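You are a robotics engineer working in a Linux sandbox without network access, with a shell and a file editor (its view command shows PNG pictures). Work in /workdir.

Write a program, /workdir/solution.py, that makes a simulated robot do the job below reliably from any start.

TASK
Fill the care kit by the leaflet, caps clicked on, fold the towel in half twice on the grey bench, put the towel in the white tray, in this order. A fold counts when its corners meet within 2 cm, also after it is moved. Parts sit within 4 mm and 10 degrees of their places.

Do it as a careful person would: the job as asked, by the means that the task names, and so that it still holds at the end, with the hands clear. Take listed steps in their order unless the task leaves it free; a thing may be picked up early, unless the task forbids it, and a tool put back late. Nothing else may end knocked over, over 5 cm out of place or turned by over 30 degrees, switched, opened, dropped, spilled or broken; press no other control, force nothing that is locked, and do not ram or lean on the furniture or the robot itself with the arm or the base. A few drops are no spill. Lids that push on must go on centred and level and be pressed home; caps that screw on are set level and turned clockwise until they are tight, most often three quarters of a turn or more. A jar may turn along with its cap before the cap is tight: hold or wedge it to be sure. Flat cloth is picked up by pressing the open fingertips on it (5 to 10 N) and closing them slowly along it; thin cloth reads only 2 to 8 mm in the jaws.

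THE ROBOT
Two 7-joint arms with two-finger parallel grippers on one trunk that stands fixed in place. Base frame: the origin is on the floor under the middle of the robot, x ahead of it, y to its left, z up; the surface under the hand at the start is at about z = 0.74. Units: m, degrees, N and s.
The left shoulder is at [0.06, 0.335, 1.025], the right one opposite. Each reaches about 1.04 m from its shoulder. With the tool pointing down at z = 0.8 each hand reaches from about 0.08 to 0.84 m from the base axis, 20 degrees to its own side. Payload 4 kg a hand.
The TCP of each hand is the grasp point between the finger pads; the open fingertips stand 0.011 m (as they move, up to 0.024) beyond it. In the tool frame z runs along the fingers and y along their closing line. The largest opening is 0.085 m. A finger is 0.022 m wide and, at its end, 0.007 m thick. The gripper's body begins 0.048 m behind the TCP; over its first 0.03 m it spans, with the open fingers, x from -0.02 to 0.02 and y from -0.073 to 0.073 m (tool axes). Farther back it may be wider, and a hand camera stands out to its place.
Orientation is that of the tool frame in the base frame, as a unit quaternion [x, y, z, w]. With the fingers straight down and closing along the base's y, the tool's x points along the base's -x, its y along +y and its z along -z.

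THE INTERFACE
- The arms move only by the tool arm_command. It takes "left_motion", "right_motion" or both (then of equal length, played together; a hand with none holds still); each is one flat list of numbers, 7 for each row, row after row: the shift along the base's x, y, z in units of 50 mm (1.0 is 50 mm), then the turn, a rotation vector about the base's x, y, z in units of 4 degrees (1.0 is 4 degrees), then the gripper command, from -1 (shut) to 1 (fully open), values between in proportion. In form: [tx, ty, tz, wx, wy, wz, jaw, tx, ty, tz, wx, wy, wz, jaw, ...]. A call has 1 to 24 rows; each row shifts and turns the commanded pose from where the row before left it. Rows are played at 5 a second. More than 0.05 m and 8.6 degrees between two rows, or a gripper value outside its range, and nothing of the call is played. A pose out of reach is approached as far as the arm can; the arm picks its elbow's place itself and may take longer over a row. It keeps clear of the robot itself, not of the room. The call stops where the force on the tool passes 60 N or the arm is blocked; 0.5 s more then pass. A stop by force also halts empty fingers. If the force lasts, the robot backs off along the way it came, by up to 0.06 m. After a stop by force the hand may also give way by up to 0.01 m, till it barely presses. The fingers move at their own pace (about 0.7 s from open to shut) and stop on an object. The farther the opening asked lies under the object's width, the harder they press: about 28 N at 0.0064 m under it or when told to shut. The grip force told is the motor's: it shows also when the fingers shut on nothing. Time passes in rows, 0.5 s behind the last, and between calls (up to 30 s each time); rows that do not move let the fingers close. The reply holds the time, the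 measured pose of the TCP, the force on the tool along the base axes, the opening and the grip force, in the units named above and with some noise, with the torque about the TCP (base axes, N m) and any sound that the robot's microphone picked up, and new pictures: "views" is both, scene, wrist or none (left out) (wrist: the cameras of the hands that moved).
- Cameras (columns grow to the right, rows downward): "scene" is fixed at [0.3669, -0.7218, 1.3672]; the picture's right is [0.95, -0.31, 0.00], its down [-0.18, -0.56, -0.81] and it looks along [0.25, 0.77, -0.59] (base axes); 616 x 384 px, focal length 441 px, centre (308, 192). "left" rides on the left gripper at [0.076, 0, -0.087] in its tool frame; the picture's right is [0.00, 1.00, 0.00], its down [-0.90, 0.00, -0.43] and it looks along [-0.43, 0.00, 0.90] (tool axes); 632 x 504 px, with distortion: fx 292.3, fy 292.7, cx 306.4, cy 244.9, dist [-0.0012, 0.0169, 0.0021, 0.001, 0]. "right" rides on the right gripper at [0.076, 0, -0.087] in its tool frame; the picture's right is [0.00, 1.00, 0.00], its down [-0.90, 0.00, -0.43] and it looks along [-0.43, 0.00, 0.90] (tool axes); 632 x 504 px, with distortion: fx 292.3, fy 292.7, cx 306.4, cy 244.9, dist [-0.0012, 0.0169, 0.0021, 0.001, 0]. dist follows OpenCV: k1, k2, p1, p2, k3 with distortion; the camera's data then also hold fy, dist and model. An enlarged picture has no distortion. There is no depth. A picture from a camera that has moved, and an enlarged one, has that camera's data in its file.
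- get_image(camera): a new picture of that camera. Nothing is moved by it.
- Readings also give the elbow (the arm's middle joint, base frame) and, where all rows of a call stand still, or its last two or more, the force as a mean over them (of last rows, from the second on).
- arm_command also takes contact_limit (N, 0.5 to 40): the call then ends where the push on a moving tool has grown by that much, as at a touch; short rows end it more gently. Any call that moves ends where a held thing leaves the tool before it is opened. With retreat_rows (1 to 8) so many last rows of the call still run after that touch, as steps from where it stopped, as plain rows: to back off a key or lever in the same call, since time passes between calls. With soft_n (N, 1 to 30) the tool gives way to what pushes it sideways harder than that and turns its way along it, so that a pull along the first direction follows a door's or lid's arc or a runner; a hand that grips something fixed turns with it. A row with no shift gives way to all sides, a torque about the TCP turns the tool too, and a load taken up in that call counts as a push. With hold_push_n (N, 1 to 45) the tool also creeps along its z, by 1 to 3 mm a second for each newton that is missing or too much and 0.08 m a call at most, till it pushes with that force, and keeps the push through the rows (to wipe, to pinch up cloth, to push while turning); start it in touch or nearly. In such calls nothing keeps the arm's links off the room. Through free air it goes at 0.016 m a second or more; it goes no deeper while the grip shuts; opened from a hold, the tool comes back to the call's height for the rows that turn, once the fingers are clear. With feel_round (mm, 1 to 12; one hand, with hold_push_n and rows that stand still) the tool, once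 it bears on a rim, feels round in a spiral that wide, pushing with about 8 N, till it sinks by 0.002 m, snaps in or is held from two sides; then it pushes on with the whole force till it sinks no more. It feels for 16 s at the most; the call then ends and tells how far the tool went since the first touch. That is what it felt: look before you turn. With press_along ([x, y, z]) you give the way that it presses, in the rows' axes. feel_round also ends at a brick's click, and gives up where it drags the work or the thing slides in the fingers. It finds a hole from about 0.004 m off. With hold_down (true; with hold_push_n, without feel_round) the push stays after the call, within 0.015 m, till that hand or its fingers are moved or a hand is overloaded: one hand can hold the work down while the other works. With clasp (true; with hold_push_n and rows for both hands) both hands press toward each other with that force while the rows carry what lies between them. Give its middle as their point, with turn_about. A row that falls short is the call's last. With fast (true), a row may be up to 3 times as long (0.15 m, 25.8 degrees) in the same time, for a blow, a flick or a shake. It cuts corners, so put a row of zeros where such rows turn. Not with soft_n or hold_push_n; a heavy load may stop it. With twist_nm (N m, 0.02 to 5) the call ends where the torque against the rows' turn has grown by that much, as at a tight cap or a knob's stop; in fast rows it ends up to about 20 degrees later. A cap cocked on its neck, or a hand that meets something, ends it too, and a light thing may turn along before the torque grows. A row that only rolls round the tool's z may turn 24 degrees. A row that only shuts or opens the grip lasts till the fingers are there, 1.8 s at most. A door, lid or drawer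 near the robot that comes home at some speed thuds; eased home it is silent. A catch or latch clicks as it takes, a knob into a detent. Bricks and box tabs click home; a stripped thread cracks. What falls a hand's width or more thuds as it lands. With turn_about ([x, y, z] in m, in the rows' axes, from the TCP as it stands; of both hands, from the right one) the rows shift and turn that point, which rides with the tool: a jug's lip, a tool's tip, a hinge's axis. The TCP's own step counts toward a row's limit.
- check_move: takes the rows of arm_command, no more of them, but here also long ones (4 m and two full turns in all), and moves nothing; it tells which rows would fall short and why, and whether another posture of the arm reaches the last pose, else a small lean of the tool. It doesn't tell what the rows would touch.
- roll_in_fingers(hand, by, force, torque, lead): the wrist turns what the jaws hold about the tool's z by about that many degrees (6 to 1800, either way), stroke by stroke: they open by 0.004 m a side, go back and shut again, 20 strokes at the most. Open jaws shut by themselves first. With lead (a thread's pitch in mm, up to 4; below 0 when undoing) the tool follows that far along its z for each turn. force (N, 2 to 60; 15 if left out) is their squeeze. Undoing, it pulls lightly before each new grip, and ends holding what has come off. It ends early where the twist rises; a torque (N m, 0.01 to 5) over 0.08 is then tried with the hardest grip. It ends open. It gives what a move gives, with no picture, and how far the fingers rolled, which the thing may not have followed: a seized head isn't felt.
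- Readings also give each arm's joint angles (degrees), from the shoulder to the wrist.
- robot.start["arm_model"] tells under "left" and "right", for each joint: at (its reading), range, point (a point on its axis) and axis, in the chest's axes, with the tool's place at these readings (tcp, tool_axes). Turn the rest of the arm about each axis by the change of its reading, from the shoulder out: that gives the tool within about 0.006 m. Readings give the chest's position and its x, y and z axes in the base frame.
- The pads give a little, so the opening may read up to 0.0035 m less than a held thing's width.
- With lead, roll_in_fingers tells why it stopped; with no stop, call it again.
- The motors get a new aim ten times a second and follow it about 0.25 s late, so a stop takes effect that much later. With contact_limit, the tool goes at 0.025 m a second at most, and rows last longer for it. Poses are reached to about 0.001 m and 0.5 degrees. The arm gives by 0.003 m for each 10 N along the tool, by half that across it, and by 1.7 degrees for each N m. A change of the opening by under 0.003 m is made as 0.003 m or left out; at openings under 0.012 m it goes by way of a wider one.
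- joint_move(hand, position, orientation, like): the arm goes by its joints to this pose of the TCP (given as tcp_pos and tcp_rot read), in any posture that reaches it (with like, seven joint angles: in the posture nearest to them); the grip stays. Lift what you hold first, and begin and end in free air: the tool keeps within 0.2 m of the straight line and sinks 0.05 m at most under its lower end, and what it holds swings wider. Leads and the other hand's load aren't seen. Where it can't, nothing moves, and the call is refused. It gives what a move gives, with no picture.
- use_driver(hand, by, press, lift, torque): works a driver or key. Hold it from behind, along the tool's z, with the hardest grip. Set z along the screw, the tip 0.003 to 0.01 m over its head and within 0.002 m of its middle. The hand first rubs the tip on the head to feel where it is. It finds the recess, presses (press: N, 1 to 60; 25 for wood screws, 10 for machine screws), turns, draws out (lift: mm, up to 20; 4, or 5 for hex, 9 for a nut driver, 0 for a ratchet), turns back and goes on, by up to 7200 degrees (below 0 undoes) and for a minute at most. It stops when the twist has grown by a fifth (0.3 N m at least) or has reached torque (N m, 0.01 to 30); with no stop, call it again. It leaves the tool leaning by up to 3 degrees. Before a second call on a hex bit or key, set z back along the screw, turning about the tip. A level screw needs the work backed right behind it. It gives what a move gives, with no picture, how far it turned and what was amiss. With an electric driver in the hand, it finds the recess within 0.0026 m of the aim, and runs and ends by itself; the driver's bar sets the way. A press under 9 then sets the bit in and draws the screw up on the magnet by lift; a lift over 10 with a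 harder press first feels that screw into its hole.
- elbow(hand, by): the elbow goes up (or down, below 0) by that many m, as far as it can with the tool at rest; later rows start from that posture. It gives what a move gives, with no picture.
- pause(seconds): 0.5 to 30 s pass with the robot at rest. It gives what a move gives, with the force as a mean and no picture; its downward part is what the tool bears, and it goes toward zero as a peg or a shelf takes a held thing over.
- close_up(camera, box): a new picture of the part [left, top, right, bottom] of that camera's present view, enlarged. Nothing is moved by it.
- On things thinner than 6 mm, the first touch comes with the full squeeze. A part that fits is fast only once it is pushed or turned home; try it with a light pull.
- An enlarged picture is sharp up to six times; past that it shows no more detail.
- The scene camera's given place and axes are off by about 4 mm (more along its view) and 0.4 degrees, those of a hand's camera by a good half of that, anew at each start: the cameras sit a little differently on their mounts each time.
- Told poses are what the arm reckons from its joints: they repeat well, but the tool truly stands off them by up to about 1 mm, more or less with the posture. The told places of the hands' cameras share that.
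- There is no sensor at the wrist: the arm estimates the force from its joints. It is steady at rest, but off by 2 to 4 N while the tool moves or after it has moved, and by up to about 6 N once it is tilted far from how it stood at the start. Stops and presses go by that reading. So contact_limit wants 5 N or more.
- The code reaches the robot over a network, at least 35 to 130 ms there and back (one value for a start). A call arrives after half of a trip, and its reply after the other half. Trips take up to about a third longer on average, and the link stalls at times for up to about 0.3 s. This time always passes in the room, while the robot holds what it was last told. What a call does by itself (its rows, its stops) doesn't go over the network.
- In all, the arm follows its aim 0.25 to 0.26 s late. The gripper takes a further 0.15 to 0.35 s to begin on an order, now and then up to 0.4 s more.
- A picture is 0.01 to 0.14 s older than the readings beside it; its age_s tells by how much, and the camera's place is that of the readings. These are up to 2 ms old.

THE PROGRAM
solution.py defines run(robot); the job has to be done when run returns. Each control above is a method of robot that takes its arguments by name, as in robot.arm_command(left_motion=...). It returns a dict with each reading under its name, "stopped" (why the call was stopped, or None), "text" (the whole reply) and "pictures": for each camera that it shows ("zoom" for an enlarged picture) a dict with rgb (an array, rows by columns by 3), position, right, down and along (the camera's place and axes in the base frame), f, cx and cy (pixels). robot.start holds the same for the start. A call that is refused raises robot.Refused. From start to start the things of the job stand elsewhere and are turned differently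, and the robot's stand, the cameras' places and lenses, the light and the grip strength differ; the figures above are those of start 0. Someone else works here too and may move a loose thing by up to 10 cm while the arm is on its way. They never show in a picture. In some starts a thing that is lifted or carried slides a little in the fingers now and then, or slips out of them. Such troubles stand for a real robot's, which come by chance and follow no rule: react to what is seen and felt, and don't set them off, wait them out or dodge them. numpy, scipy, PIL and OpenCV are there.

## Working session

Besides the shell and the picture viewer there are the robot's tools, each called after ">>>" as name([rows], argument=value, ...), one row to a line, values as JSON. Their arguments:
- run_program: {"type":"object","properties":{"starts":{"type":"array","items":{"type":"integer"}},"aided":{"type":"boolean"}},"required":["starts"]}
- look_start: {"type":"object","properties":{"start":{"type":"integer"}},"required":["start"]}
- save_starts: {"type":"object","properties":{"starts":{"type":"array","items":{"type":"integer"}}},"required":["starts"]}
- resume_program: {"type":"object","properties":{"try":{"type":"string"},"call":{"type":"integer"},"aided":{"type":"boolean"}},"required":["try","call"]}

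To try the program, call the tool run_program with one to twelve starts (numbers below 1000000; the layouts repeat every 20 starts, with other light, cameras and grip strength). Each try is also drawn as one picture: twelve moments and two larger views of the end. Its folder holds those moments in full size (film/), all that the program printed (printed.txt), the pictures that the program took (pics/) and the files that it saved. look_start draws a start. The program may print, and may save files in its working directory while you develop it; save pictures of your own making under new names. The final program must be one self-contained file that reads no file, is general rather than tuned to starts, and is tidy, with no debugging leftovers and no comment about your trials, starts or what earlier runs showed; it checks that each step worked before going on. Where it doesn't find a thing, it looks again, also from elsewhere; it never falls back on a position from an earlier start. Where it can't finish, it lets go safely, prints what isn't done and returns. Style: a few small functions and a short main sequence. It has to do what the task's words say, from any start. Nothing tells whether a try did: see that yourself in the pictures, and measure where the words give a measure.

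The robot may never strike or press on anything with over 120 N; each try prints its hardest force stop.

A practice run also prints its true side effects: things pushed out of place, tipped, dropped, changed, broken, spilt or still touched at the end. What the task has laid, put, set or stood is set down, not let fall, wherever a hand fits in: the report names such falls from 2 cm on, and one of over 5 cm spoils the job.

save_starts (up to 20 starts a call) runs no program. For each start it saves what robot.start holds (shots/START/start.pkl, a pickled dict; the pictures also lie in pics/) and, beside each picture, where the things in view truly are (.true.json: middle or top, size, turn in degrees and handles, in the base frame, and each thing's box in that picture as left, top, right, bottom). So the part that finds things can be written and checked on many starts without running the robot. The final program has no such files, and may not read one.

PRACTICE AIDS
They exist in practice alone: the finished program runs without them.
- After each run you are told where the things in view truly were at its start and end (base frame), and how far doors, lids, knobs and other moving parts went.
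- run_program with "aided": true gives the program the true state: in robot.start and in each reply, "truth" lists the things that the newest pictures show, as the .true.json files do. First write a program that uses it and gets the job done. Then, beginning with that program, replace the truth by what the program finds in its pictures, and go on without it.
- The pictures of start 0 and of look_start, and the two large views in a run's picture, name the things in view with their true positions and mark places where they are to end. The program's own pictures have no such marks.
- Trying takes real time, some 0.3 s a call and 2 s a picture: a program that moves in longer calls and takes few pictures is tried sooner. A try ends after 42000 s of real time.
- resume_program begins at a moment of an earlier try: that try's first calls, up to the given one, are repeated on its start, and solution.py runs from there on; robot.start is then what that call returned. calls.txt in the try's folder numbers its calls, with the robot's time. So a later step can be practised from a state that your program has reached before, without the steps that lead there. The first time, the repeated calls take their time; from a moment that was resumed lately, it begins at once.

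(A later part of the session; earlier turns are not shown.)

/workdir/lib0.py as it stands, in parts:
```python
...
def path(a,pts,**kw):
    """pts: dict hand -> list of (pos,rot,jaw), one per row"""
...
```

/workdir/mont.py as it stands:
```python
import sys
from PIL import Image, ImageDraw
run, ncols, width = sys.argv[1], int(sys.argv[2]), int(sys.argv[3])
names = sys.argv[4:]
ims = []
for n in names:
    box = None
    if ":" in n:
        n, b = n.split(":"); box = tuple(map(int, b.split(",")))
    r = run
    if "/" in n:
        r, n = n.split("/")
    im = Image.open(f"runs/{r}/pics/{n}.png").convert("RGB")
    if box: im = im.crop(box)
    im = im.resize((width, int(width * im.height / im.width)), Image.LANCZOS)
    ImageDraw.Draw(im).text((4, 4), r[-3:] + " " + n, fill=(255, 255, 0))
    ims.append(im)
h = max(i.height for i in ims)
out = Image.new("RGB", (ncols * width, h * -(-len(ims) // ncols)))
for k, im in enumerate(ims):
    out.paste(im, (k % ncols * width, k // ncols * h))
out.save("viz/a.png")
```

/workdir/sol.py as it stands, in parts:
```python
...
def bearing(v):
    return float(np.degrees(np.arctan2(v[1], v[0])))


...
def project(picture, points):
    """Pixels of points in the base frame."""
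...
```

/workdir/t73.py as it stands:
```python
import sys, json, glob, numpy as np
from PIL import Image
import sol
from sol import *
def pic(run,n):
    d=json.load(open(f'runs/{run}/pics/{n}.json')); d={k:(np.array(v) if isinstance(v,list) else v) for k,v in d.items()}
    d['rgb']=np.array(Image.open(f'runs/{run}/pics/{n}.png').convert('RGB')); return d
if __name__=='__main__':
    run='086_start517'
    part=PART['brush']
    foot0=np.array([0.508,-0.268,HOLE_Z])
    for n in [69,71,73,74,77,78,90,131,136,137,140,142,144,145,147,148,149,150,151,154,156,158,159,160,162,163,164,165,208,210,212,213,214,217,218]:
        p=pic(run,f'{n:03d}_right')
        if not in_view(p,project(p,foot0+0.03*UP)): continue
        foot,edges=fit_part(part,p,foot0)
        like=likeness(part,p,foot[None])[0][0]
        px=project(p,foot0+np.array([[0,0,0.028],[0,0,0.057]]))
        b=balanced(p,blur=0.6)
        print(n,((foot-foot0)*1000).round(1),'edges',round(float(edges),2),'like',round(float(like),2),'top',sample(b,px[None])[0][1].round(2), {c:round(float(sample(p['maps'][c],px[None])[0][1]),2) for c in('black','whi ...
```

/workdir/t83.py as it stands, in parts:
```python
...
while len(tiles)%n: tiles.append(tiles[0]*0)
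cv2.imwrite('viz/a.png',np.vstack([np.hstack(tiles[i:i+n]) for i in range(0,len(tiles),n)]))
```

View /workdir/runs/088_start546/film.png

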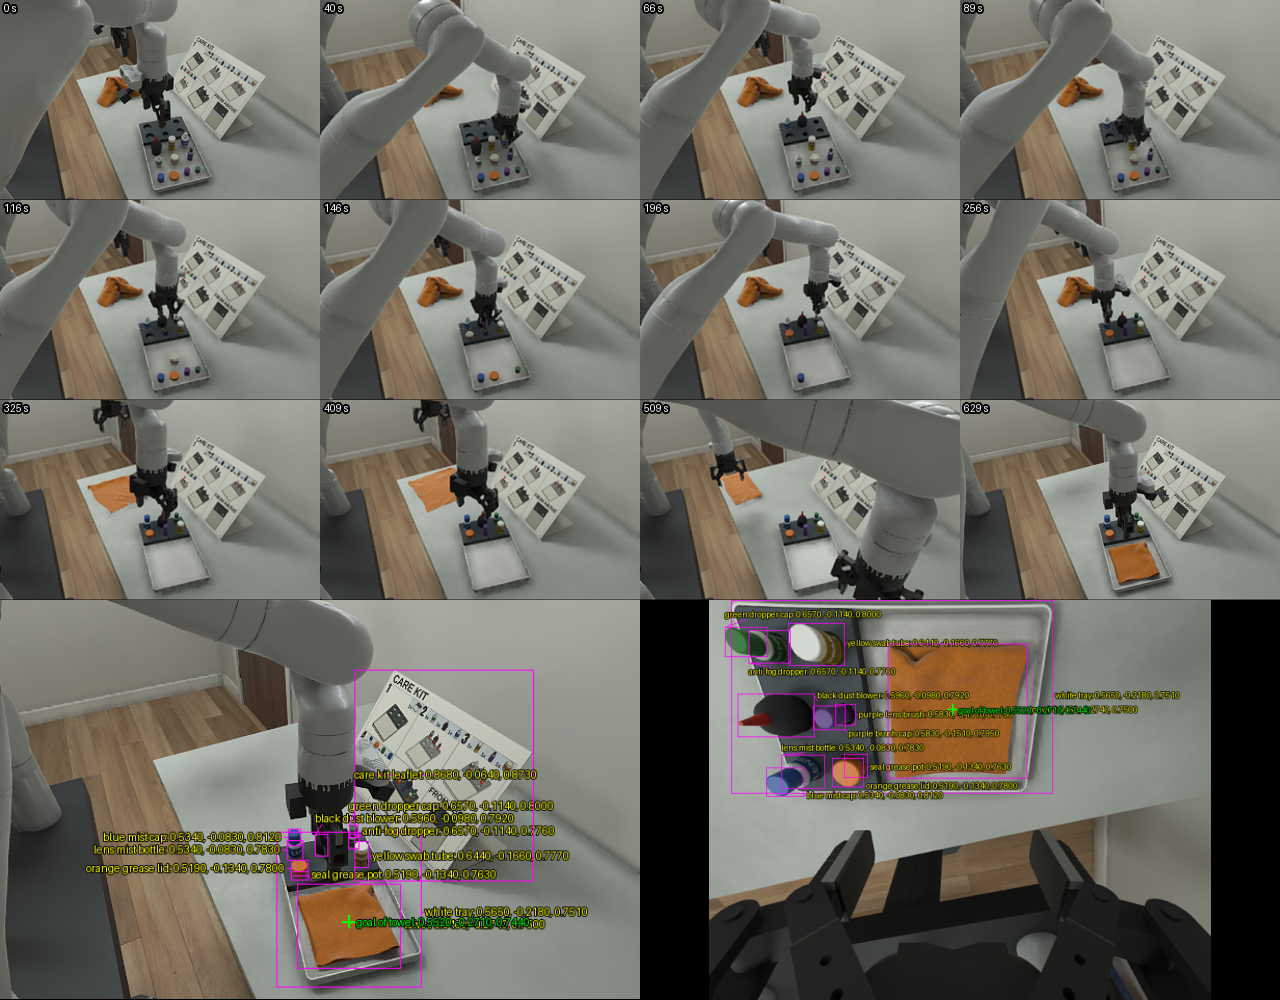

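```bash
cd /workdir; grep -n "def " src/b_kit.py | sed -n 20,80p; awk '/def pick/,/def fill/' src/b_kit.py | head -220
```

```text
252:def grip_pose(part, foot, yaw, tilt):
259:def turning_pose(part, middle, level, yaw, tilt):
266:def hand_boxes(opening):
273:def hand_gaps(xy, grip, opening, posts):
284:def hand_room(p, posts):
293:def lying_room(part, middle, axis, posts):
299:def low_route(part, hand, grip, source, target, posts):
322:    def __init__(self, arms):
330:    def go(self, *poses, **options):
333:    def look(self, *poses, **options):
338:    def rise(self, z):
343:    def views_round(self, tray, distance):
358:    def survey_tray(self):
377:    def survey(self):
401:    def feet(self):
404:    def place_of(self, part):
409:    def follow_tray(self, picture):
417:    def locate_tray(self):
427:    def posts(self, *without):
436:    def obstacles(self, *without):
442:    def choose_grip(self, part, source, target):
460:    def holds(self, part):
463:    def holding(self, foot):
467:    def pick(self, part, foot, turn):
482:    def carry(self, part, source, target):
488:    def aim(self, part, picture):
504:    def note(self, part, shift):
507:    def lower(self, goal, force, step=0.004):
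512:    def put(self, part, target):
527:    def release(self, part):
533:    def press(self, part):
548:    def seated(self, part, picture, pressed=False):
560:    def fit(self, part):
584:    def choose_lane(self, part, tilt):
601:    def fallen_grip(self, part, middle, axis, posts):
609:    def drag_aside(self, part, middle, axis):
628:    def shift(self, part, grip, middle, axis, lane, tilt):
648:    def quarter_turn(self, part, middle, axis):
668:    def stand_up(self, part):
676:    def put_down(self):
684:    def hindrance(self, part):
693:    def fill(self):
    def pick(self, part, foot, turn):
        """Go down to a part that was seen from above, look at it again between the fingers, and grip it. Returns its place."""
        if foot is None:
            return None
        grip = grip_pose(part, foot, *turn)
        self.go(changed(grip, 0.05 * UP), step=0.03)
        picture = self.look(grip, step=0.01, contact_limit=10)
        foot = None if self.arms.reply["stopped"] else see_part(part, picture, foot, reach=0.004)
        if foot is None:
            return None
        self.grip = changed(grip, opening=part.width - 0.007)
        self.go(self.grip)
        self.offset = rotation(grip).inv().apply(foot - self.arms.position(self.hand)) * [1, 0, 1]
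        return foot if self.holds(part) else None

    def carry(self, part, source, target):
        """Take the held part from over one place to over another. Returns the picture from there."""
        route = low_route(part, self.hand, self.holding(source), source, target, self.posts(part.name))
        print("  route", [round(float(p[2] - FLOOR_Z), 3) for p in route[1:3]])
        return self.look(*map(self.holding, route), step=0.02)

    def aim(self, part, picture):
        """Where the held part's foot has to go, by the picture from just over its place; None if
        the part is askew in the fingers or the place is not there."""
        turn = rotation(self.arms.pose[self.hand])
        held = self.arms.position(self.hand) + turn.apply(self.offset)
        seen = see_part(part, picture, held, axes=(turn.apply([0, 1, 0]), UP), reach=0.01)
        if seen is None or not self.follow_tray(picture):
            return None
        target = self.place_of(part)
        if part.onto:
            base = see_part(PART[part.onto], picture, self.feet()[part.onto], reach=0.003)
            target = target if base is None else base + part.seat * UP
        print("  aim", (turn.inv().apply([seen - held, target - self.place_of(part)]) * 1000).round(1).tolist())
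        self.note(part, target - seen)
        return target - (seen - held) * [1, 1, seen[2] < held[2] - 0.003]

    def note(self, part, shift):
        pass

    def lower(self, goal, force, step=0.004):
        """Go down to a touch. Returns how far above the goal that was."""
        self.go(changed(goal, -0.006 * UP), step=step, contact_limit=force)
        return self.arms.position(self.hand)[2] - goal[2]

    def put(self, part, target):
        """Lower the held part into its hole, or onto its neck till it clicks."""
        arms, goal, snaps = self.arms, self.holding(target), self.arms.snaps
        self.go(changed(goal, z=arms.pose[self.hand][2]))
        above = self.lower(goal, 7)
        print("  above", round(above, 4))
        if above > 0.006 and arms.snaps == snaps:
            self.go(arms.pose[self.hand], rest=2, hold_push_n=8, feel_round=4, press_along=[0.0, 0.0, -1.0])
            arms.sync(self.hand)
            print("  felt")
        if part.onto and arms.snaps == snaps:
            self.lower(changed(arms.pose[self.hand], z=goal[2] - 0.008), 15, 0.002)
        if arms.snaps > snaps:
            self.clicked.add(part.name)

    def release(self, part):
        """Let go and go up. Returns the picture from there."""
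        self.go(changed(self.arms.pose[self.hand], opening=part.width + JAW_PLAY))
        here = self.arms.pose[self.hand]
        return self.look(changed(here, 0.04 * UP), changed(here, z=HOVER_Z), step=0.03)

    def press(self, part):
        """Press a cap with the shut fingertips till it clicks. Returns the picture from over it."""
        arms, snaps = self.arms, self.arms.snaps
        top = within_reach(self.hand, pose(self.place_of(part) + (part.height + finger_length(0.0)) * UP, arms.pose[self.hand][3], opening=0.0))
        top[:2] -= finger_length(0.0) * rotation(top).apply(UP)[:2]
        self.go(changed(top, z=HOVER_Z), rest=1)
        self.go(changed(top, 0.015 * UP), step=0.02)
        for force in (30, 40):
            self.lower(changed(top, -0.025 * UP), force, 0.003)
            if arms.snaps > snaps:
                self.clicked.add(part.name)
                break
        self.rise(HOVER_Z)
        return self.look(changed(top, z=HOVER_Z, opening=OPEN))

    def seated(self, part, picture, pressed=False):
        """Whether the picture shows the part in its place. A cap that is there but has not clicked is pressed."""
        self.follow_tray(picture)
        foot = see_part(part, picture, self.place_of(part))
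        if foot is None or np.linalg.norm(foot - self.place_of(part)) > 0.004:
            return False
        if part.onto and part.name not in self.clicked:
            return not pressed and self.seated(part, self.press(part), True)
        self.placed[part.name] = np.r_[to_frame(self.tray, foot), foot[2]]
        self.loose.pop(part.name, None)
        return True

    def fit(self, part):
        """One try at bringing a part to its place, checked by eye."""
        source = self.loose[part.name]
        turn = self.choose_grip(part, source, self.place_of(part))
        self.rise(HOVER_Z)
        picture = self.look(changed(grip_pose(part, source, *turn), z=HOVER_Z), step=0.05)
        if np.linalg.norm(source - self.place_of(part)) < 0.004 and self.seated(part, picture):
            return True
        source = self.pick(part, see_part(part, picture, source), turn)
        if source is None:
            self.release(part)
            return False
        picture = self.carry(part, source, self.place_of(part))
        target = self.aim(part, picture) if self.holds(part) else None
        if target is None:
            if self.holds(part):
                self.carry(part, self.place_of(part), source)
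                self.lower(self.holding(source), 7)
            self.release(part)
            return False
        del self.loose[part.name]
        self.put(part, target)
        return self.seated(part, self.release(part))

    def choose_lane(self, part, tilt):
        """The place in the tray's empty part and the yaw with most room to lay a part down and tilt the hand over it, or None.
        The hand keeps out of the space beyond the tray, where the leaflet stands."""
        posts, lanes, low = self.obstacles(part.name), [], min(part.width / 2, part.height - part.middle)
        far = self.tray[0] + np.abs(heading(self.tray[2])) @ TRAY_HALF + 0.03
        for xy in from_frame(self.tray, POCKET + Plan((0, 0), 0.06, 0.02, 0.0).points[..., :2].reshape(-1, 2)):
            for yaw in easy_yaw(self.hand, xy) + np.arange(-110, 111, 10):
                poses = [turning_pose(part, at_height(xy, FLOOR_Z + low), FLOOR_Z, yaw, share * tilt) for share in (1.0, 0.5, 0.0)]
                wrist = poses[0][:3] - WRIST_TO_TCP * rotation(poses[0]).apply(UP)
                if wrist[0] < far and all(at_ease(self.hand, changed(poses[0], up * UP)) for up in (0.0, 0.11)):
                    room = min(0.012, far - xy[0] + 0.12 * heading(yaw)[0], *[hand_room(p, posts) for p in poses],
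                               lying_room(part, xy, -np.sign(tilt) * heading(yaw), posts))
                    lanes.append((room - 2e-5 * abs(yaw - easy_yaw(self.hand, xy)), xy, yaw))
        room, xy, yaw = max(lanes, key=lambda lane: lane[0], default=(-1.0, None, None))
        print("  lane", round(room, 4), xy, yaw)
        return (xy, yaw) if room > -0.003 else None

    def fallen_grip(self, part, middle, axis, posts):
        """The room that the upright hand has to grip a fallen part, and its pose for that."""
        easy, level = easy_yaw(self.hand, middle), middle[2] - part.middle_height(axis)
        yaws = [easy + turn for turn in sorted(range(-96, 97, 2), key=abs)]
        grips = [turning_pose(part, middle + at_height(off * heading(yaw), 0.0), level, yaw, 0.0)
                 for off in (0.0, 0.004, -0.004) for yaw in yaws if abs(heading(yaw + 90) @ axis[:2]) < 0.02]
        return max([(min(hand_room(grip, posts), 0.004), grip) for grip in grips], key=lambda g: g[0])

    def drag_aside(self, part, middle, axis):
        """With the shut fingertips on a lying part, slide or roll it to where the hand has more room."""
        posts, drags = self.obstacles(part.name), []
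        top = pose(middle + (part.width / 2 + finger_length(0.0)) * UP, easy_yaw(self.hand, middle), opening=0.0)
        tight = min(lying_room(part, middle, axis, posts), 0.0) - 0.002
        for way, gear in ((axis, 1), (-axis, 1), (np.cross(axis, UP), 2), (np.cross(UP, axis), 2)):
            for far in itertools.takewhile(lambda d: lying_room(part, middle + d * way, axis, posts) > tight, np.arange(0.008, 0.05 / gear, 0.008)):
                starts = [changed(top + turn * np.eye(7)[3], (1 - gear) * far / 2 * way) for turn in range(-90, 91, 15)]
                clear, start = max([(min(hand_room(changed(p, share * gear * far * way), posts) for share in (0, 0.5, 1)), p) for p in starts], key=lambda c: c[0])
                room = self.fallen_grip(part, middle + far * way, axis, posts)[0]
                drags += [(room - 0.01 * far, start, gear * far * way)] * bool(clear > 0.0)
        room, start, drag = max(drags, key=lambda d: d[0], default=(0.0, None, None))
        print("  drag", round(room, 4), drag)
        if drags:
            self.go(changed(start, z=HOVER_Z), changed(start, 0.015 * UP), step=0.03)
            self.lower(start, 5)
            self.go(changed(self.arms.pose[self.hand], drag), step=0.006, hold_push_n=7)
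            self.arms.sync(self.hand)

    def shift(self, part, grip, middle, axis, lane, tilt):
        """Grip a part by its middle and let go of it in a lane, with the hand at another tilt.
        Returns its middle and the way to its top, or None if it was not held."""
        arms, (xy, yaw) = self.arms, lane
        self.go(grip, step=0.01, contact_limit=10)
        if not arms.reply["stopped"]:
            self.go(changed(grip, opening=part.width - 0.007))
        goal = pose(at_height(xy, FLOOR_Z), yaw, tilt * heading(yaw), part.width - 0.007)
        turn = rotation(goal) * rotation(grip).inv()
        end = goal[:3] + part.middle_height(turn.apply(axis)) * UP
        goal[:3] = end - turn.apply(middle - grip[:3])
        if self.holds(part):
            self.rise(HOVER_Z)
            self.go(changed(goal, z=HOVER_Z), changed(goal, 0.012 * UP), step=0.03)
            self.lower(goal, 6)
        held = self.holds(part)
        print("  shift", held, round(arms.width(self.hand) - part.width, 4), (self.arms.position(self.hand) - goal[:3]).round(4))
        self.go(changed(arms.pose[self.hand], opening=grip[6]))
        return (end, turn.apply(axis)) if held else None

    def quarter_turn(self, part, middle, axis):
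        """Bring a fallen part to a free lane, grip it there with the hand tilted, and turn its top up by a right angle.
        Returns what shift does. A part that has no room for the fingers is only dragged aside."""
        room, grip = self.fallen_grip(part, middle, axis, self.obstacles(part.name))
        if room <= 0.0 and axis[2] > -0.5:
            return self.drag_aside(part, middle, axis)
        tilts = QUARTER_TURN[::1 if axis[:2] @ heading(grip[3]) < 0.5 else -1]
        lanes = [self.choose_lane(part, tilt) for tilt in tilts]
        if None in lanes:
            return None
        self.go(changed(grip, z=HOVER_Z), changed(grip, 0.03 * UP), step=0.04)
        lying = self.shift(part, grip, middle, axis, lanes[0], 0.0)
        if lying:
            grip = turning_pose(part, lying[0], FLOOR_Z, lanes[0][1], tilts[0])
            self.go(changed(self.arms.pose[self.hand], 0.008 * UP), changed(grip, 0.008 * UP), step=0.02)
            lying = self.shift(part, grip, *lying, lanes[1], tilts[1])
        here = self.arms.pose[self.hand]
        self.go(changed(here, -0.025 * rotation(here).apply(UP)), step=0.02)
        return lying

    def stand_up(self, part):
        """One try at standing a fallen part on its foot."""
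        foot, axis = self.fallen[part.name]
        lying = foot + part.middle * axis, axis
        while lying and lying[1][2] < 0.5:
            self.rise(HOVER_Z)
            lying = self.quarter_turn(part, *lying)

    def put_down(self):
        """Set down what the hand may hold, and go up."""
        here = self.arms.pose[self.hand]
        if self.arms.width(self.hand) > here[6] + 0.002:
            self.lower(changed(here, z=BENCH_Z + 0.025), 7)
            self.go(changed(self.arms.pose[self.hand], opening=self.arms.width(self.hand) + JAW_PLAY))
        self.rise(HOVER_Z)

    def hindrance(self, part):
        """How many tries a part should wait: it is not seen, it lies hemmed in, or its place is taken."""
        if part.name in self.fallen:
```

```bash
cd /workdir; for s in 546 539 544 548; do echo $s; sed -n 1,42p runs/088_start$s/calls.txt | awk '{printf "%s:%s:%s ", $1,$2,substr($4,1,5)} END {print ""}'; done; ls runs/088_start546; head -c 700 runs/088_start546/joints.jsonl
```

```text
546
1:3.1:arm_c 2:6.5:arm_c 3:9.9:arm_c 4:11.3:arm_c 5:13.0:arm_c 6:16.2:arm_c 7:34.7:arm_c 8:35.9:arm_c 9:38.6:arm_c 10:40.1:arm_c 11:43.5:arm_c 12:44.6:arm_c 13:47.0:arm_c 14:48.1:arm_c 15:49.7:arm_c 16:51.4:arm_c 17:52.6:arm_c 18:55.3:arm_c 19:56.9:arm_c 20:59.9:arm_c 21:61.0:arm_c 22:63.4:arm_c 23:64.5:arm_c 24:66.1:arm_c 25:67.9:arm_c 26:69.1:arm_c 27:71.9:arm_c 28:73.3:arm_c 29:77.9:arm_c 30:78.9:arm_c 31:81.3:arm_c 32:82.5:arm_c 33:84.1:arm_c 34:85.7:arm_c 35:86.7:arm_c 36:89.4:arm_c 37:90.8:arm_c 38:93.2:arm_c 39:94.2:arm_c 40:96.6:arm_c 41:98.0:arm_c 42:99.5:arm_c 
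539
1:3.4:arm_c 2:6.9:arm_c 3:10.3:arm_c 4:11.9:arm_c 5:14.3:arm_c 6:17.6:arm_c 7:36.5:arm_c 8:37.8:arm_c 9:40.6:arm_c 10:42.7:arm_c 11:46.2:arm_c 12:47.4:arm_c 13:49.7:arm_c 14:51.0:arm_c 15:52.6:arm_c 16:54.5:arm_c 17:55.8:arm_c 18:58.6:arm_c 19:60.8:arm_c 20:63.9:arm_c 21:65.1:arm_c 22:67.5:arm_c 23:68.8:arm_c 24:70.4:arm_c 25:72.5:arm_c 26:73.7:arm_c 27:76.6:arm_c 28:78.2:arm_c 29:82.5:arm_c 30:83.6:arm_c 31:87.2:arm_c 32:88.6:arm_c 33:90.2:arm_c 34:91.9:arm_c 35:93.0:arm_c 36:95.8:arm_c 37:97.8:arm_c 38:101.0:arm_c 39:102.2:arm_c 40:104.5:arm_c 41:105.7:arm_c 42:107.4:arm_c 
544
1:3.7:arm_c 2:7.1:arm_c 3:10.5:arm_c 4:12.3:arm_c 5:14.0:arm_c 6:17.3:arm_c 7:35.1:arm_c 8:36.4:arm_c 9:39.1:arm_c 10:41.6:arm_c 11:45.1:arm_c 12:46.2:arm_c 13:48.5:arm_c 14:50.0:arm_c 15:51.5:arm_c 16:53.2:arm_c 17:54.5:arm_c 18:57.3:arm_c 19:59.5:arm_c 20:62.5:arm_c 21:63.6:arm_c 22:66.0:arm_c 23:67.2:arm_c 24:68.8:arm_c 25:70.7:arm_c 26:71.9:arm_c 27:74.7:arm_c 28:77.0:arm_c 29:81.0:arm_c 30:82.1:arm_c 31:85.6:arm_c 32:86.8:arm_c 33:88.4:arm_c 34:90.1:arm_c 35:91.1:arm_c 36:93.9:arm_c 37:96.2:arm_c 38:98.6:arm_c 39:99.7:arm_c 40:102.1:arm_c 41:103.5:arm_c 42:105.1:arm_c 
548
1:3.2:arm_c 2:6.6:arm_c 3:10.1:arm_c 4:11.8:arm_c 5:13.6:arm_c 6:17.0:arm_c 7:35.5:arm_c 8:36.8:arm_c 9:39.6:arm_c 10:41.6:arm_c 11:45.1:arm_c 12:46.2:arm_c 13:48.5:arm_c 14:49.8:arm_c 15:51.4:arm_c 16:53.5:arm_c 17:54.9:arm_c 18:57.7:arm_c 19:59.9:arm_c 20:62.7:arm_c 21:63.9:arm_c 22:66.3:arm_c 23:67.6:arm_c 24:69.2:arm_c 25:71.2:arm_c 26:72.5:arm_c 27:75.3:arm_c 28:77.3:arm_c 29:81.4:arm_c 30:82.5:arm_c 31:85.9:arm_c 32:87.1:arm_c 33:88.8:arm_c 34:90.6:arm_c 35:91.6:arm_c 36:94.5:arm_c 37:96.7:arm_c 38:99.2:arm_c 39:100.2:arm_c 40:102.7:arm_c 41:103.9:arm_c 42:105.6:arm_c 
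calls.txt
film
film.png
pics
printed.txt
solution.pyhead: cannot open 'runs/088_start546/joints.jsonl' for reading: No such file or directory
```

```bash
cd /workdir; cat > t89.py <<'EOF'
"""crops round the mist bottle in the right hand's pictures"""
from t73 import *
import cv2,os
START={546:((0.624,-0.229),(0.534,-0.083)),539:((0.545,-0.384),(0.473,-0.228)),548:((0.406,-0.434),(0.303,-0.295))}
rows=[]
for s,(a,b) in START.items():
    run=f'088_start{s}'; tiles=[]
    names=[os.path.basename(f)[:-5] for f in sorted(glob.glob(f'runs/{run}/pics/*_right.json'))][:60]
    for n in names:
        P=pic(run,n); 
        for xy,lab in ((a,'S'),(b,'H')):
            d=P['position']-np.r_[xy,0.78]
            if np.linalg.norm(d[:2])<0.1 and np.linalg.norm(d)<0.21 and not(lab=='S' and int(n[:3])>12):
                u=project(P,np.r_[xy,0.80]); r=int(0.045*P['f']/np.linalg.norm(d))
                im=np.array(Image.fromarray(P['rgb']).crop((int(u[0])-r,int(u[1])-r,int(u[0])+r,int(u[1])+r)).resize((200,200),Image.LANCZOS))[:,:,::-1].copy()
                cv2.putText(im,f"{s} {n[:3]} {lab} {bearing(P['right'][:2]):.0f}",(3,14),0,0.45,(0,255,255),1); tiles.append(im)
    print(s,len(tiles))
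    tiles=(tiles[:4]+tiles[-4:])[:8]
    while len(tiles)<8: tiles.append(tiles[0]*0)
    rows.append(np.hstack(tiles))
cv2.imwrite('viz/a.png',np.vstack(rows))
EOF
python3 t89.py; sed -n 252,265p src/b_kit.py; sed -n 442,466p src/b_kit.py; sed -n 60,68p src/b_kit.py
```

```text
546 16
539 10
548 5
def grip_pose(part, foot, yaw, tilt):
    """The pose that grips a standing part, with the hand tilted toward its camera by tilt degrees."""
    p = pose(foot, yaw, tilt * heading(yaw), part.width + JAW_PLAY)
    low_corner = 0.011 * abs(np.sin(np.radians(tilt)))
    return changed(p, (part.grip + low_corner) * UP - finger_length(part.width) * rotation(p).apply(UP))


def turning_pose(part, middle, level, yaw, tilt):
    """The pose that grips a part a little past its middle, with the fingers clear of the level below."""
    p = pose(middle, yaw, tilt * heading(yaw), part.width + 0.008)
    p[:3] += (0.005 - finger_length(part.width)) * rotation(p).apply(UP)
    return changed(p, max(level + 0.002 + 0.011 * abs(np.sin(np.radians(tilt))) - fingertip(p)[2], 0.0) * UP)


    def choose_grip(self, part, source, target):
        """The yaw and tilt that reach both places and keep the hand clearest of the walls and the other parts."""
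        posts, way = self.obstacles(part.name, part.onto), np.linspace(0.0, target - source, 6)
        way = np.vstack([way, way + 0.08 * UP])
        choices = []
        for yaw in easy_yaw(self.hand, source) + np.arange(-120, 121, 4.0):
            for tilt in sorted(range(-21, 22, 3), key=abs):
                grip = grip_pose(part, source, yaw, tilt)
                length = stretch(self.hand, grip, way)
                strain = max(ARM_FOLDED + 0.006 - length.min(), length.max() + 0.004 - ARM_REACH, 0.0)
                if strain == 0.0:
                    break
            gap = min(gap[posts[:, 2] > foot[2] + part.grip + rise - 0.003].min(initial=0.012)
                      for foot in (source, target) for rise, gap in hand_gaps(foot, grip, grip[6], posts))
            choices.append((gap - 10 * strain - 3e-4 * abs(tilt) - 1e-5 * abs(yaw - self.arms.pose[self.hand][3]), yaw, tilt))
        print("  grip", np.round(max(choices), 4).tolist())
        return max(choices)[1:]

    def holds(self, part):
        return abs(self.arms.width(self.hand) - part.width) < 0.004

    def holding(self, foot):
        """The pose that has the held part's foot at a place."""
        return np.r_[foot - rotation(self.grip).apply(self.offset), self.grip[3:]]

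    Part("purple cap", cap_shape(10, 26, "purple"), 8, onto="brush", seat=36),
    Part("orange lid", cap_shape(16.5, 11, "orange"), 2.5, onto="grease pot", seat=28),
    Part("green cap", cap_shape(9, 20, "green"), 5, onto="dropper", seat=44),
    Part("blue cap", cap_shape(12, 24, "blue"), 7, onto="mist bottle", seat=54),
]
PART = {part.name: part for part in PARTS}


def foam_template(yaw, cell):
```

View /workdir/viz/a.png

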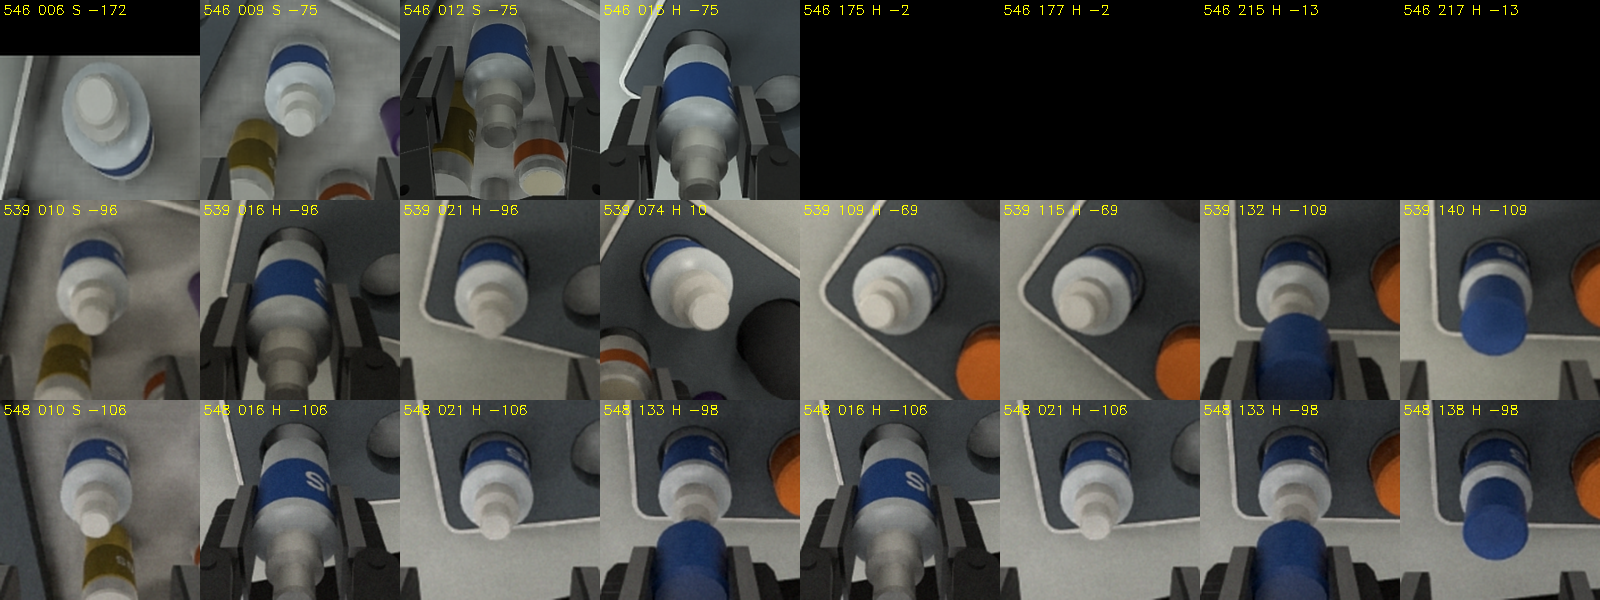

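```bash
cd /workdir; cat > t90.py <<'EOF'
"""the mist bottle before and after its cap goes on"""
from t73 import *
import cv2,os
H={538:(0.483,-0.127),539:(0.473,-0.228),544:(0.457,-0.194),546:(0.534,-0.083),548:(0.303,-0.295)}
tiles=[]
for s in (546,539,548):
    run=f'088_start{s}'; xy=H[s]
    names=[os.path.basename(f)[:-5] for f in sorted(glob.glob(f'runs/{run}/pics/*_right.json')) if int(os.path.basename(f)[:3])<150]
    good=[]
    for n in names:
        P=pic(run,n); u=project(P,np.r_[xy,0.78])
        if abs(u[0]-306)<25 and np.linalg.norm(P['position']-np.r_[xy,0.78])<0.23: good.append((n,P,u))
    print(s,[g[0] for g in good],[n[:3] for n in names[-8:]])
    for n,P,u in good[-2:]:
        r=int(0.032*P['f']/np.linalg.norm(P['position']-np.r_[xy,0.78]))
        im=np.array(Image.fromarray(P['rgb']).crop((int(u[0])-r,int(u[1])-r,int(u[0])+r,int(u[1])+r)).resize((260,260),Image.LANCZOS))[:,:,::-1]
        im=np.clip(im*1.7,0,255).astype(np.uint8).copy()
        cv2.putText(im,f"{s} {n[:3]} {bearing(P['right'][:2]):.0f}",(3,14),0,0.5,(0,255,255),1); tiles.append(im)
cv2.imwrite('viz/a.png',np.hstack(tiles))
EOF
python3 t90.py; for s in 538 539 540 541 542 543 544 545 546 547 548 549; do echo -n "$s: "; sed -n 84,104p runs/088_start$s/calls.txt | awk 'NR>1{printf "%.1f ", $2-p} {p=$2} END {print ""}'; done
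```

```text
546 ['015_right', '020_right', '127_right', '137_right', '142_right'] ['115', '121', '122', '125', '127', '137', '142', '149']
539 ['016_right', '021_right', '132_right', '140_right'] ['118', '121', '127', '128', '130', '132', '140', '147']
548 ['016_right', '021_right', '085_right', '133_right', '138_right'] ['121', '127', '128', '130', '133', '138', '145', '147']
538: 1.2 1.9 1.8 1.6 1.6 2.4 1.2 2.8 2.0 4.7 1.2 2.4 1.8 1.3 1.4 2.3 2.1 1.3 2.8 2.2 
539: 1.7 1.3 1.4 2.9 1.4 1.5 2.9 1.2 2.9 2.0 4.9 1.2 2.3 2.1 1.3 1.5 3.6 1.3 2.8 1.5 
540: 1.6 2.2 1.1 2.8 2.1 4.8 1.1 2.3 1.1 1.4 5.2 1.1 2.7 2.1 4.8 1.1 2.5 1.9 1.3 1.4 
541: 1.1 1.6 2.2 1.1 2.8 2.1 4.8 1.0 2.2 2.2 1.6 1.1 1.6 1.7 1.0 3.3 1.1 1.0 2.2 1.2 
542: 1.8 1.2 2.7 1.4 3.6 1.1 1.9 2.0 1.1 1.6 2.0 1.2 2.8 2.0 4.8 1.0 2.2 1.7 1.2 1.3 
543: 1.2 1.6 2.1 1.2 2.8 2.0 4.9 1.1 2.4 2.2 1.2 1.4 1.3 1.0 3.4 1.2 1.0 2.3 1.2 2.8 
544: 1.6 1.3 1.2 2.8 1.2 1.5 2.2 1.2 2.8 2.2 4.7 1.1 2.2 2.0 1.2 1.4 1.3 1.0 3.2 1.2 
545: 1.1 1.6 2.2 1.2 2.7 1.9 4.8 1.1 2.1 1.5 1.2 1.3 2.3 1.1 2.8 2.1 4.9 1.1 2.4 1.4 
546: 1.2 1.6 2.1 1.1 2.8 1.6 4.9 1.0 2.3 2.3 1.2 1.3 3.0 1.4 2.7 1.6 5.6 1.1 2.1 17.5 
547: 1.6 1.8 1.2 3.1 1.3 1.5 2.2 1.3 2.8 2.1 4.9 1.1 2.3 2.2 1.7 1.6 1.4 1.0 3.2 1.2 
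548: 1.6 1.7 1.3 2.5 1.2 1.5 2.5 1.2 2.8 2.2 4.9 1.1 2.3 2.5 1.2 1.4 2.8 1.2 2.8 2.1 
549: 1.0 3.2 1.2 1.0 2.0 1.2 2.8 2.3 3.7 1.1 1.9 2.0 1.0 1.6 2.1 1.1 2.8 1.6 4.9 1.1 
```

View /workdir/viz/a.png

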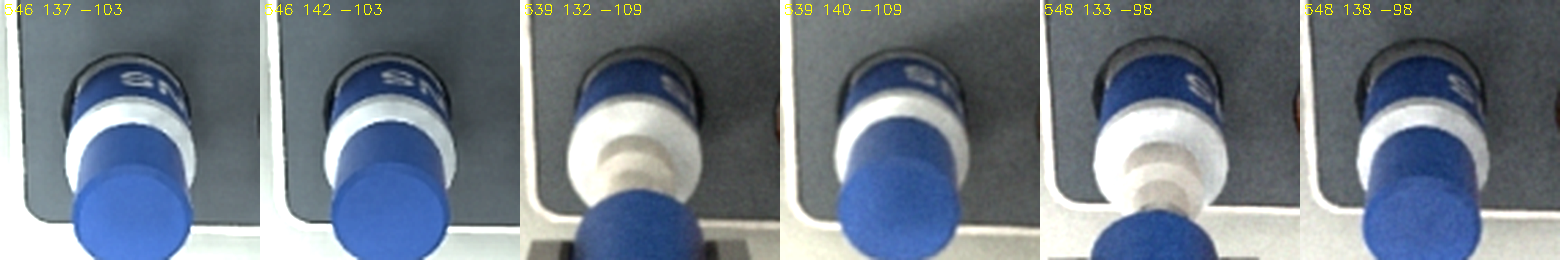

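```bash
cd /workdir; for s in 538 539 540 541 542 543 544 545 546 547 548 549; do echo -n "$s long calls: "; sed -n 8,125p runs/088_start$s/calls.txt | awk 'NR>1 && $2-p>5.8 && $2<270 {printf "%s(%.0fs):%.1f ", $1,$2,$2-p} {p=$2} END {print ""}'; done; sed -n 98,114p runs/088_start539/calls.txt | awk 'NR>1{printf "%s:%.1f ", $1, $2-p} {p=$2} END {print ""}'; grep -h -B3 -A1 "^  felt" runs/08[0]*/log.txt runs/07[7]*/log.txt | grep -E "above|aim|felt" | paste - - - | head -40; echo; grep -h "^  above" runs/080*/log.txt runs/077*/log.txt | awk '{print int($2*1000+0.5)}' | sort -n | uniq -c | tr '\n' ';'; ls runs/088_start542/pics | grep -c zoom;  ls runs/088_start542/pics | grep png | sed -n '/^1[5-9]/p;/^[23]/p' | tr '\n' ' ' | sed 's/.png//g'
```

```text
538 long calls: 32(96s):11.0 43(142s):22.5 
539 long calls: 108(257s):17.7 
540 long calls: 
541 long calls: 68(163s):8.5 
542 long calls: 20(72s):19.2 
543 long calls: 68(171s):8.8 
544 long calls: 121(261s):5.9 
545 long calls: 68(160s):6.5 
546 long calls: 104(239s):17.5 105(256s):16.8 
547 long calls: 
548 long calls: 
549 long calls: 20(71s):18.0 
99:1.3 100:1.5 101:3.6 102:1.3 103:2.8 104:1.5 105:5.0 106:1.1 107:2.2 108:17.7 109:1.8 110:1.2 111:1.5 112:5.7 113:2.9 114:2.1 
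  aim [[-0.0, -0.9, -0.8], [-0.3, -0.1, 0.0]]	  above 0.008	  felt
  aim [[-0.0, 0.5, 1.5], [0.0, 0.0, 0.0]]	  above 0.014	  felt
  aim [[0.0, 0.6, -0.5], [0.0, 0.0, 0.0]]	  above 0.0073	  felt
  aim [[0.0, 0.9, 1.7], [0.0, 0.0, 0.0]]	  above 0.0135	  felt
  aim [[0.0, -0.1, -0.3], [0.0, 0.0, 0.0]]	  above 0.0132	  felt
  aim [[-0.0, 0.5, -0.2], [0.0, 0.0, 0.0]]	  above 0.0132	  felt
  aim [[-0.0, 0.1, 0.3], [0.0, 0.0, 0.0]]	  above 0.0137	  felt
  aim [[0.0, 0.2, 0.9], [-1.1, 1.2, 0.0]]	  above 0.0073	  felt
  aim [[-0.0, -2.0, -0.5], [0.0, 0.0, 0.0]]	  above 0.0131	  felt
  aim [[0.0, -0.9, -0.0], [0.0, 0.0, 0.0]]	  above 0.0158	  felt
  aim [[0.0, -1.3, -4.8], [0.0, 0.0, 0.0]]	  above 0.0297	  felt
  aim [[-0.0, 0.0, 0.7], [0.0, 0.0, 0.0]]	  above 0.0078	  felt
  aim [[-0.0, 0.7, 0.3], [0.6, -0.0, 0.0]]	  above 0.0084	  felt
  above 0.013	  felt	  aimerr [0.1, -1.5] 0
  above 0.0079	  felt	  above 0.0244
  felt	  aimerr [-2.1, 0.3] 0	  above 0.0078
  felt	  above 0.0136	  felt
  aim [[-0.0, 0.6, -0.2], [0.0, 0.0, 0.0]]	  aimerr [0.1, -0.9] 0	  above 0.0077
  felt	  aimerr [0.5, 0.2] 0	  above 0.008
  felt		

    127 0;     60 1;     21 2;      1 3;      1 4;      1 6;      2 7;      7 8;      4 13;      4 14;      1 16;      1 24;      1 30;48
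150_left 151_left 152_left 153_left 154_left 154_right 158_left 158_right 173_left 173_right 176_left 176_right 191_left 191_right 192_left 199_right 200_zoom 201_right 202_zoom 208_left 215_left 233_left 233_right 234_left 241_right 242_zoom 243_right 244_zoom 248_right 249_zoom 250_right 251_zoom 252_right 253_zoom 254_right 255_zoom 261_left 261_right 264_left 264_right 278_left 278_right 279_left 286_right 287_zoom 288_right 289_zoom 290_right 291_zoom 292_right 293_zoom 294_right 295_zoom 296_right 297_zoom 302_left 302_right 305_left 305_right 319_left 319_right 320_left 327_right 328_zoom 329_right 330_zoom 334_right 335_zoom 336_right 337_zoom 338_right 339_zoom 340_right 341_zoom 347_left 347_right 350_left 350_right 364_left 364_right 365_left 371_right 372_zoom 373_right 374_zoom 380_left 387_left 
```

```bash
cd /workdir; for f in runs/0[2-8]*/log.txt; do awk -v f=$f '/^(mist|blower|dropper|swab|brush|grease|purple|orange|green|blue|fit|part)/{p=$0} /^  above/{a=$2} /^  felt/{print substr(f,6,12), a, substr(p,1,30)}' $f; done | awk '{k=$3" "$4; n[k]++; s[k]=s[k]" "int($2*1000+0.5)} END {for (k in n) print k, n[k], substr(s[k],1,200)}'; grep -n "above\|felt" -B4 runs/077_start333/log.txt | head -24 | cut -c1-140; python3 mont.py 088_start542 6 280 233_left 241_right 242_zoom 244_zoom 249_zoom 251_zoom 278_left 286_right 287_zoom 289_zoom 291_zoom 293_zoom 319_left 328_zoom 330_zoom 364_left 372_zoom 374_zoom
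```

```text
purple cap 43  8 8 7 8 8 7 8 7 7 8 8 7 8 7 7 7 8 8 8 8 7 8 7 8 8 7 8 8 6 8 7 8 8 8 8 8 7 7 8 8 7 7 8
orange lid 1  6
mist bottle 2  13 13
grease pot 3  13 13 14
blower  13  14 15 13 12 15 13 7 13 13 13 13 24 13
dropper  8  14 13 13 13 13 13 16 30
brush  22  14 14 14 14 14 14 13 13 14 14 14 13 13 13 14 14 13 13 14 14 13 14
green cap 1  19
blue cap 9  9 8 9 8 9 9 9 9 8
19-  see mist bottle 0.53 0.98
20-  tray [-0.3 -0.3 -0. ] 0.64
21-  aim [[0.0, 0.7, -1.0], [0.0, 0.0, 0.0]]
22-  true tilt 1
23:  above -0.0005
--
31-  see blower 0.47 1.0
32-  tray [-0.2  0.1 -0. ] 0.79
33-  aim [[0.0, 1.3, 0.1], [0.0, 0.0, 0.0]]
34-  true tilt 0
35:  above 0.0003
--
43-  see dropper 0.56 0.99
44-  tray [ 0.4 -0.1  0. ] 0.71
45-  aim [[0.0, 1.1, -0.0], [0.0, 0.0, 0.0]]
46-  true tilt 1
47:  above -0.0001
--
55-  see swab tube 0.45 0.96
56-  tray [ 0.2 -0.8  0.2] 0.78
57-  aim [[-0.0, 1.3, -0.5], [0.0, 0.0, 0.0]]
58-  true tilt 0
59:  above -0.0001
--
```

View /workdir/viz/a.png

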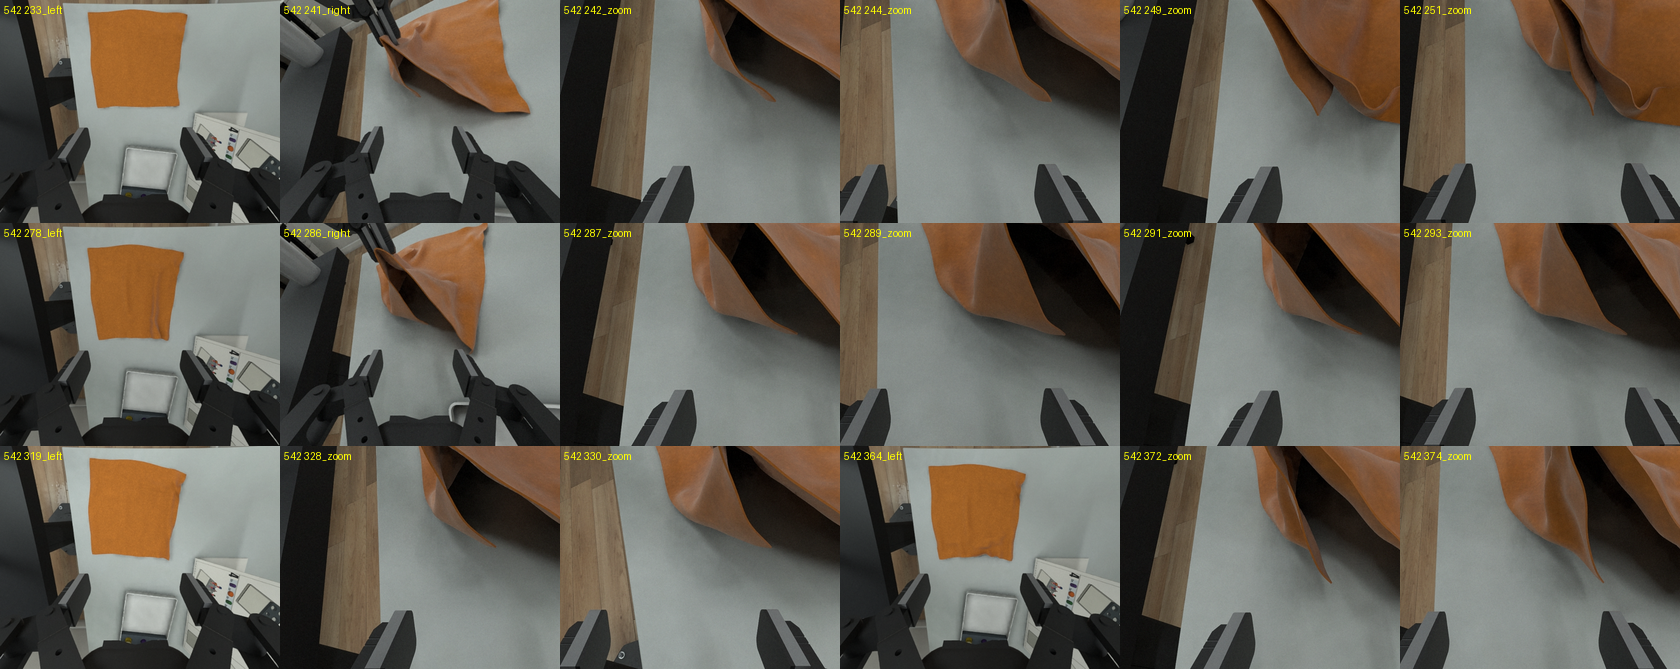

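```bash
cd /workdir; for f in runs/0[2-8]*/log.txt; do awk -v f=$f '/^(mist|blower|dropper|swab|brush|grease|purple|orange|green|blue)/{p=$1} /^  above/{a=$0} /^  felt/ && p=="blue"{print substr(f,6,12), a; c=3; next} c>0{print "     " substr($0,1,130); c--}' $f; done | head -40; grep -n "def play" -A32 src/a_base.py; sed -n 102,114p runs/088_start546/calls.txt | tr '\n' ';'; for r in 081 086 087; do for d in runs/${r}_start*; do sed -n 8,125p $d/calls.txt | awk -v d=$d 'NR>1 && $2-p>5.8 && $1>92 && $1<112 {printf "%s %s:%.1f\n", d,$1,$2-p} {p=$2}'; done; done
```

```text
048_start105   above 0.0092
         ['heard: snap'] 451.1
       tray [ 0.1  0.1 -0. ] 0.81
       see blue cap 0.63 1.0
050_start140   above 0.0081
       tray [ 0.4 -0.4 -0. ] 0.81
       see blue cap 0.66 0.94
         ['heard: snap'] 278.9
052_start161   above 0.0087
         ['heard: snap'] 250.6
       tray [ 0.2 -0.1 -0.1] 0.82
       see blue cap 0.61 0.9
059_start229   above 0.0081
         ['heard: snap'] 245.8
       tray [ 0.5  0.  -0. ] 0.8
       see blue cap 0.66 0.8
060_start248   above 0.009
         ['heard: snap'] 261.2
       tray [-0.2 -0.2  0.1] 0.82
       see blue cap 0.65 0.92
061_start260   above 0.0088
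       tray [ 0.2 -0.4 -0. ] 0.8
       see blue cap 0.62 1.0
         ['heard: snap'] 267.3
070_start330   above 0.0087
         ['heard: snap'] 260.3
       tray [ 0.4  0.1 -0. ] 0.81
       see blue cap 0.65 0.99
079_start368   above 0.0089
         ['heard: snap'] 319.7
       tray [-0.2 -0.1 -0. ] 0.78
       see blue cap 0.66 0.93
080_start381   above 0.0084
       tray [ 0.5 -0.  -0.1] 0.85
       see blue cap 0.63 0.98
         ['heard: snap'] 211.4
176:    def play(self, paths, **options):
177-        """Play paths of any length; an arm that falls short gets a second try."""
178-        for first in range(0, len(next(iter(paths.values()))), 24):
179-            part = {h: path[first:first + 24] for h, path in paths.items()}
180-            why = self.send(part, options)
181-            if why == FELL_SHORT:
182-                print("   short", {h: ((self.pose[h] - path[-1])[:6] * [1000, 1000, 1000, 1, 1, 1]).round().tolist() for h, path in part.items()})
183-                again = self.lines([{h: path[-1] for h, path in part.items()}], 0.03, 2)
184-                why = self.send({h: path[:24] for h, path in again.items()}, options)
185-            if why:
186-                return why
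187-        return None
188-
189-    def astray(self, hand):
190-        """Whether the hand is off its commanded pose without pressing on something."""
191-        turn = Rotation.from_quat(self.reply[hand + "_tcp_rot"]) * rotation(self.pose[hand]).inv()
192-        off = np.linalg.norm(self.position(hand) - self.pose[hand][:3]) > 0.008 or turn.magnitude() > np.radians(6)
193-        return off and np.linalg.norm(self.force(hand)) < 9
194-
195-    def lines(self, goals, step, rest):
196-        """Paths that go straight through the goals, each a dict of poses by hand, then stand for rest rows."""
197-        paths = {hand: [self.pose[hand]] for hand in goals[0]}
198-        for goal in goals:
199-            spans = [np.abs(goal[hand] - path[-1]) for hand, path in paths.items()]
200-            count = max(max(np.linalg.norm(s[:3]) / step, (s[3] + np.linalg.norm(s[4:6])) / 8.4) for s in spans)
201-            for hand, path in paths.items():
202-                path += list(np.linspace(path[-1], goal[hand], max(int(np.ceil(count - 1e-6)), 1) + 1)[1:])
203-        return {hand: path[1:] + path[-1:] * rest for hand, path in paths.items()}
204-
205-    def move(self, *goals, step=0.04, rest=0, **options):
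206-        return self.play(self.lines(goals, step, rest), **options)
207-
208-    def go(self, hand, *poses, **options):
102 219.2 s arm_command;103 221.3 s arm_command;104 238.8 s arm_command;105 255.6 s arm_command;106 257.4 s arm_command;107 258.6 s arm_command;108 260.0 s arm_command;109 261.2 s arm_command;110 261.9 s arm_command;111 265.1 s arm_command;112 266.1 s arm_command;113 267.1 s arm_command;114 272.7 s arm_command;runs/081_start382 109:17.5
runs/086_start519 108:17.6
runs/086_start522 107:17.6
runs/087_start528 108:17.6
runs/087_start528 109:16.8
```

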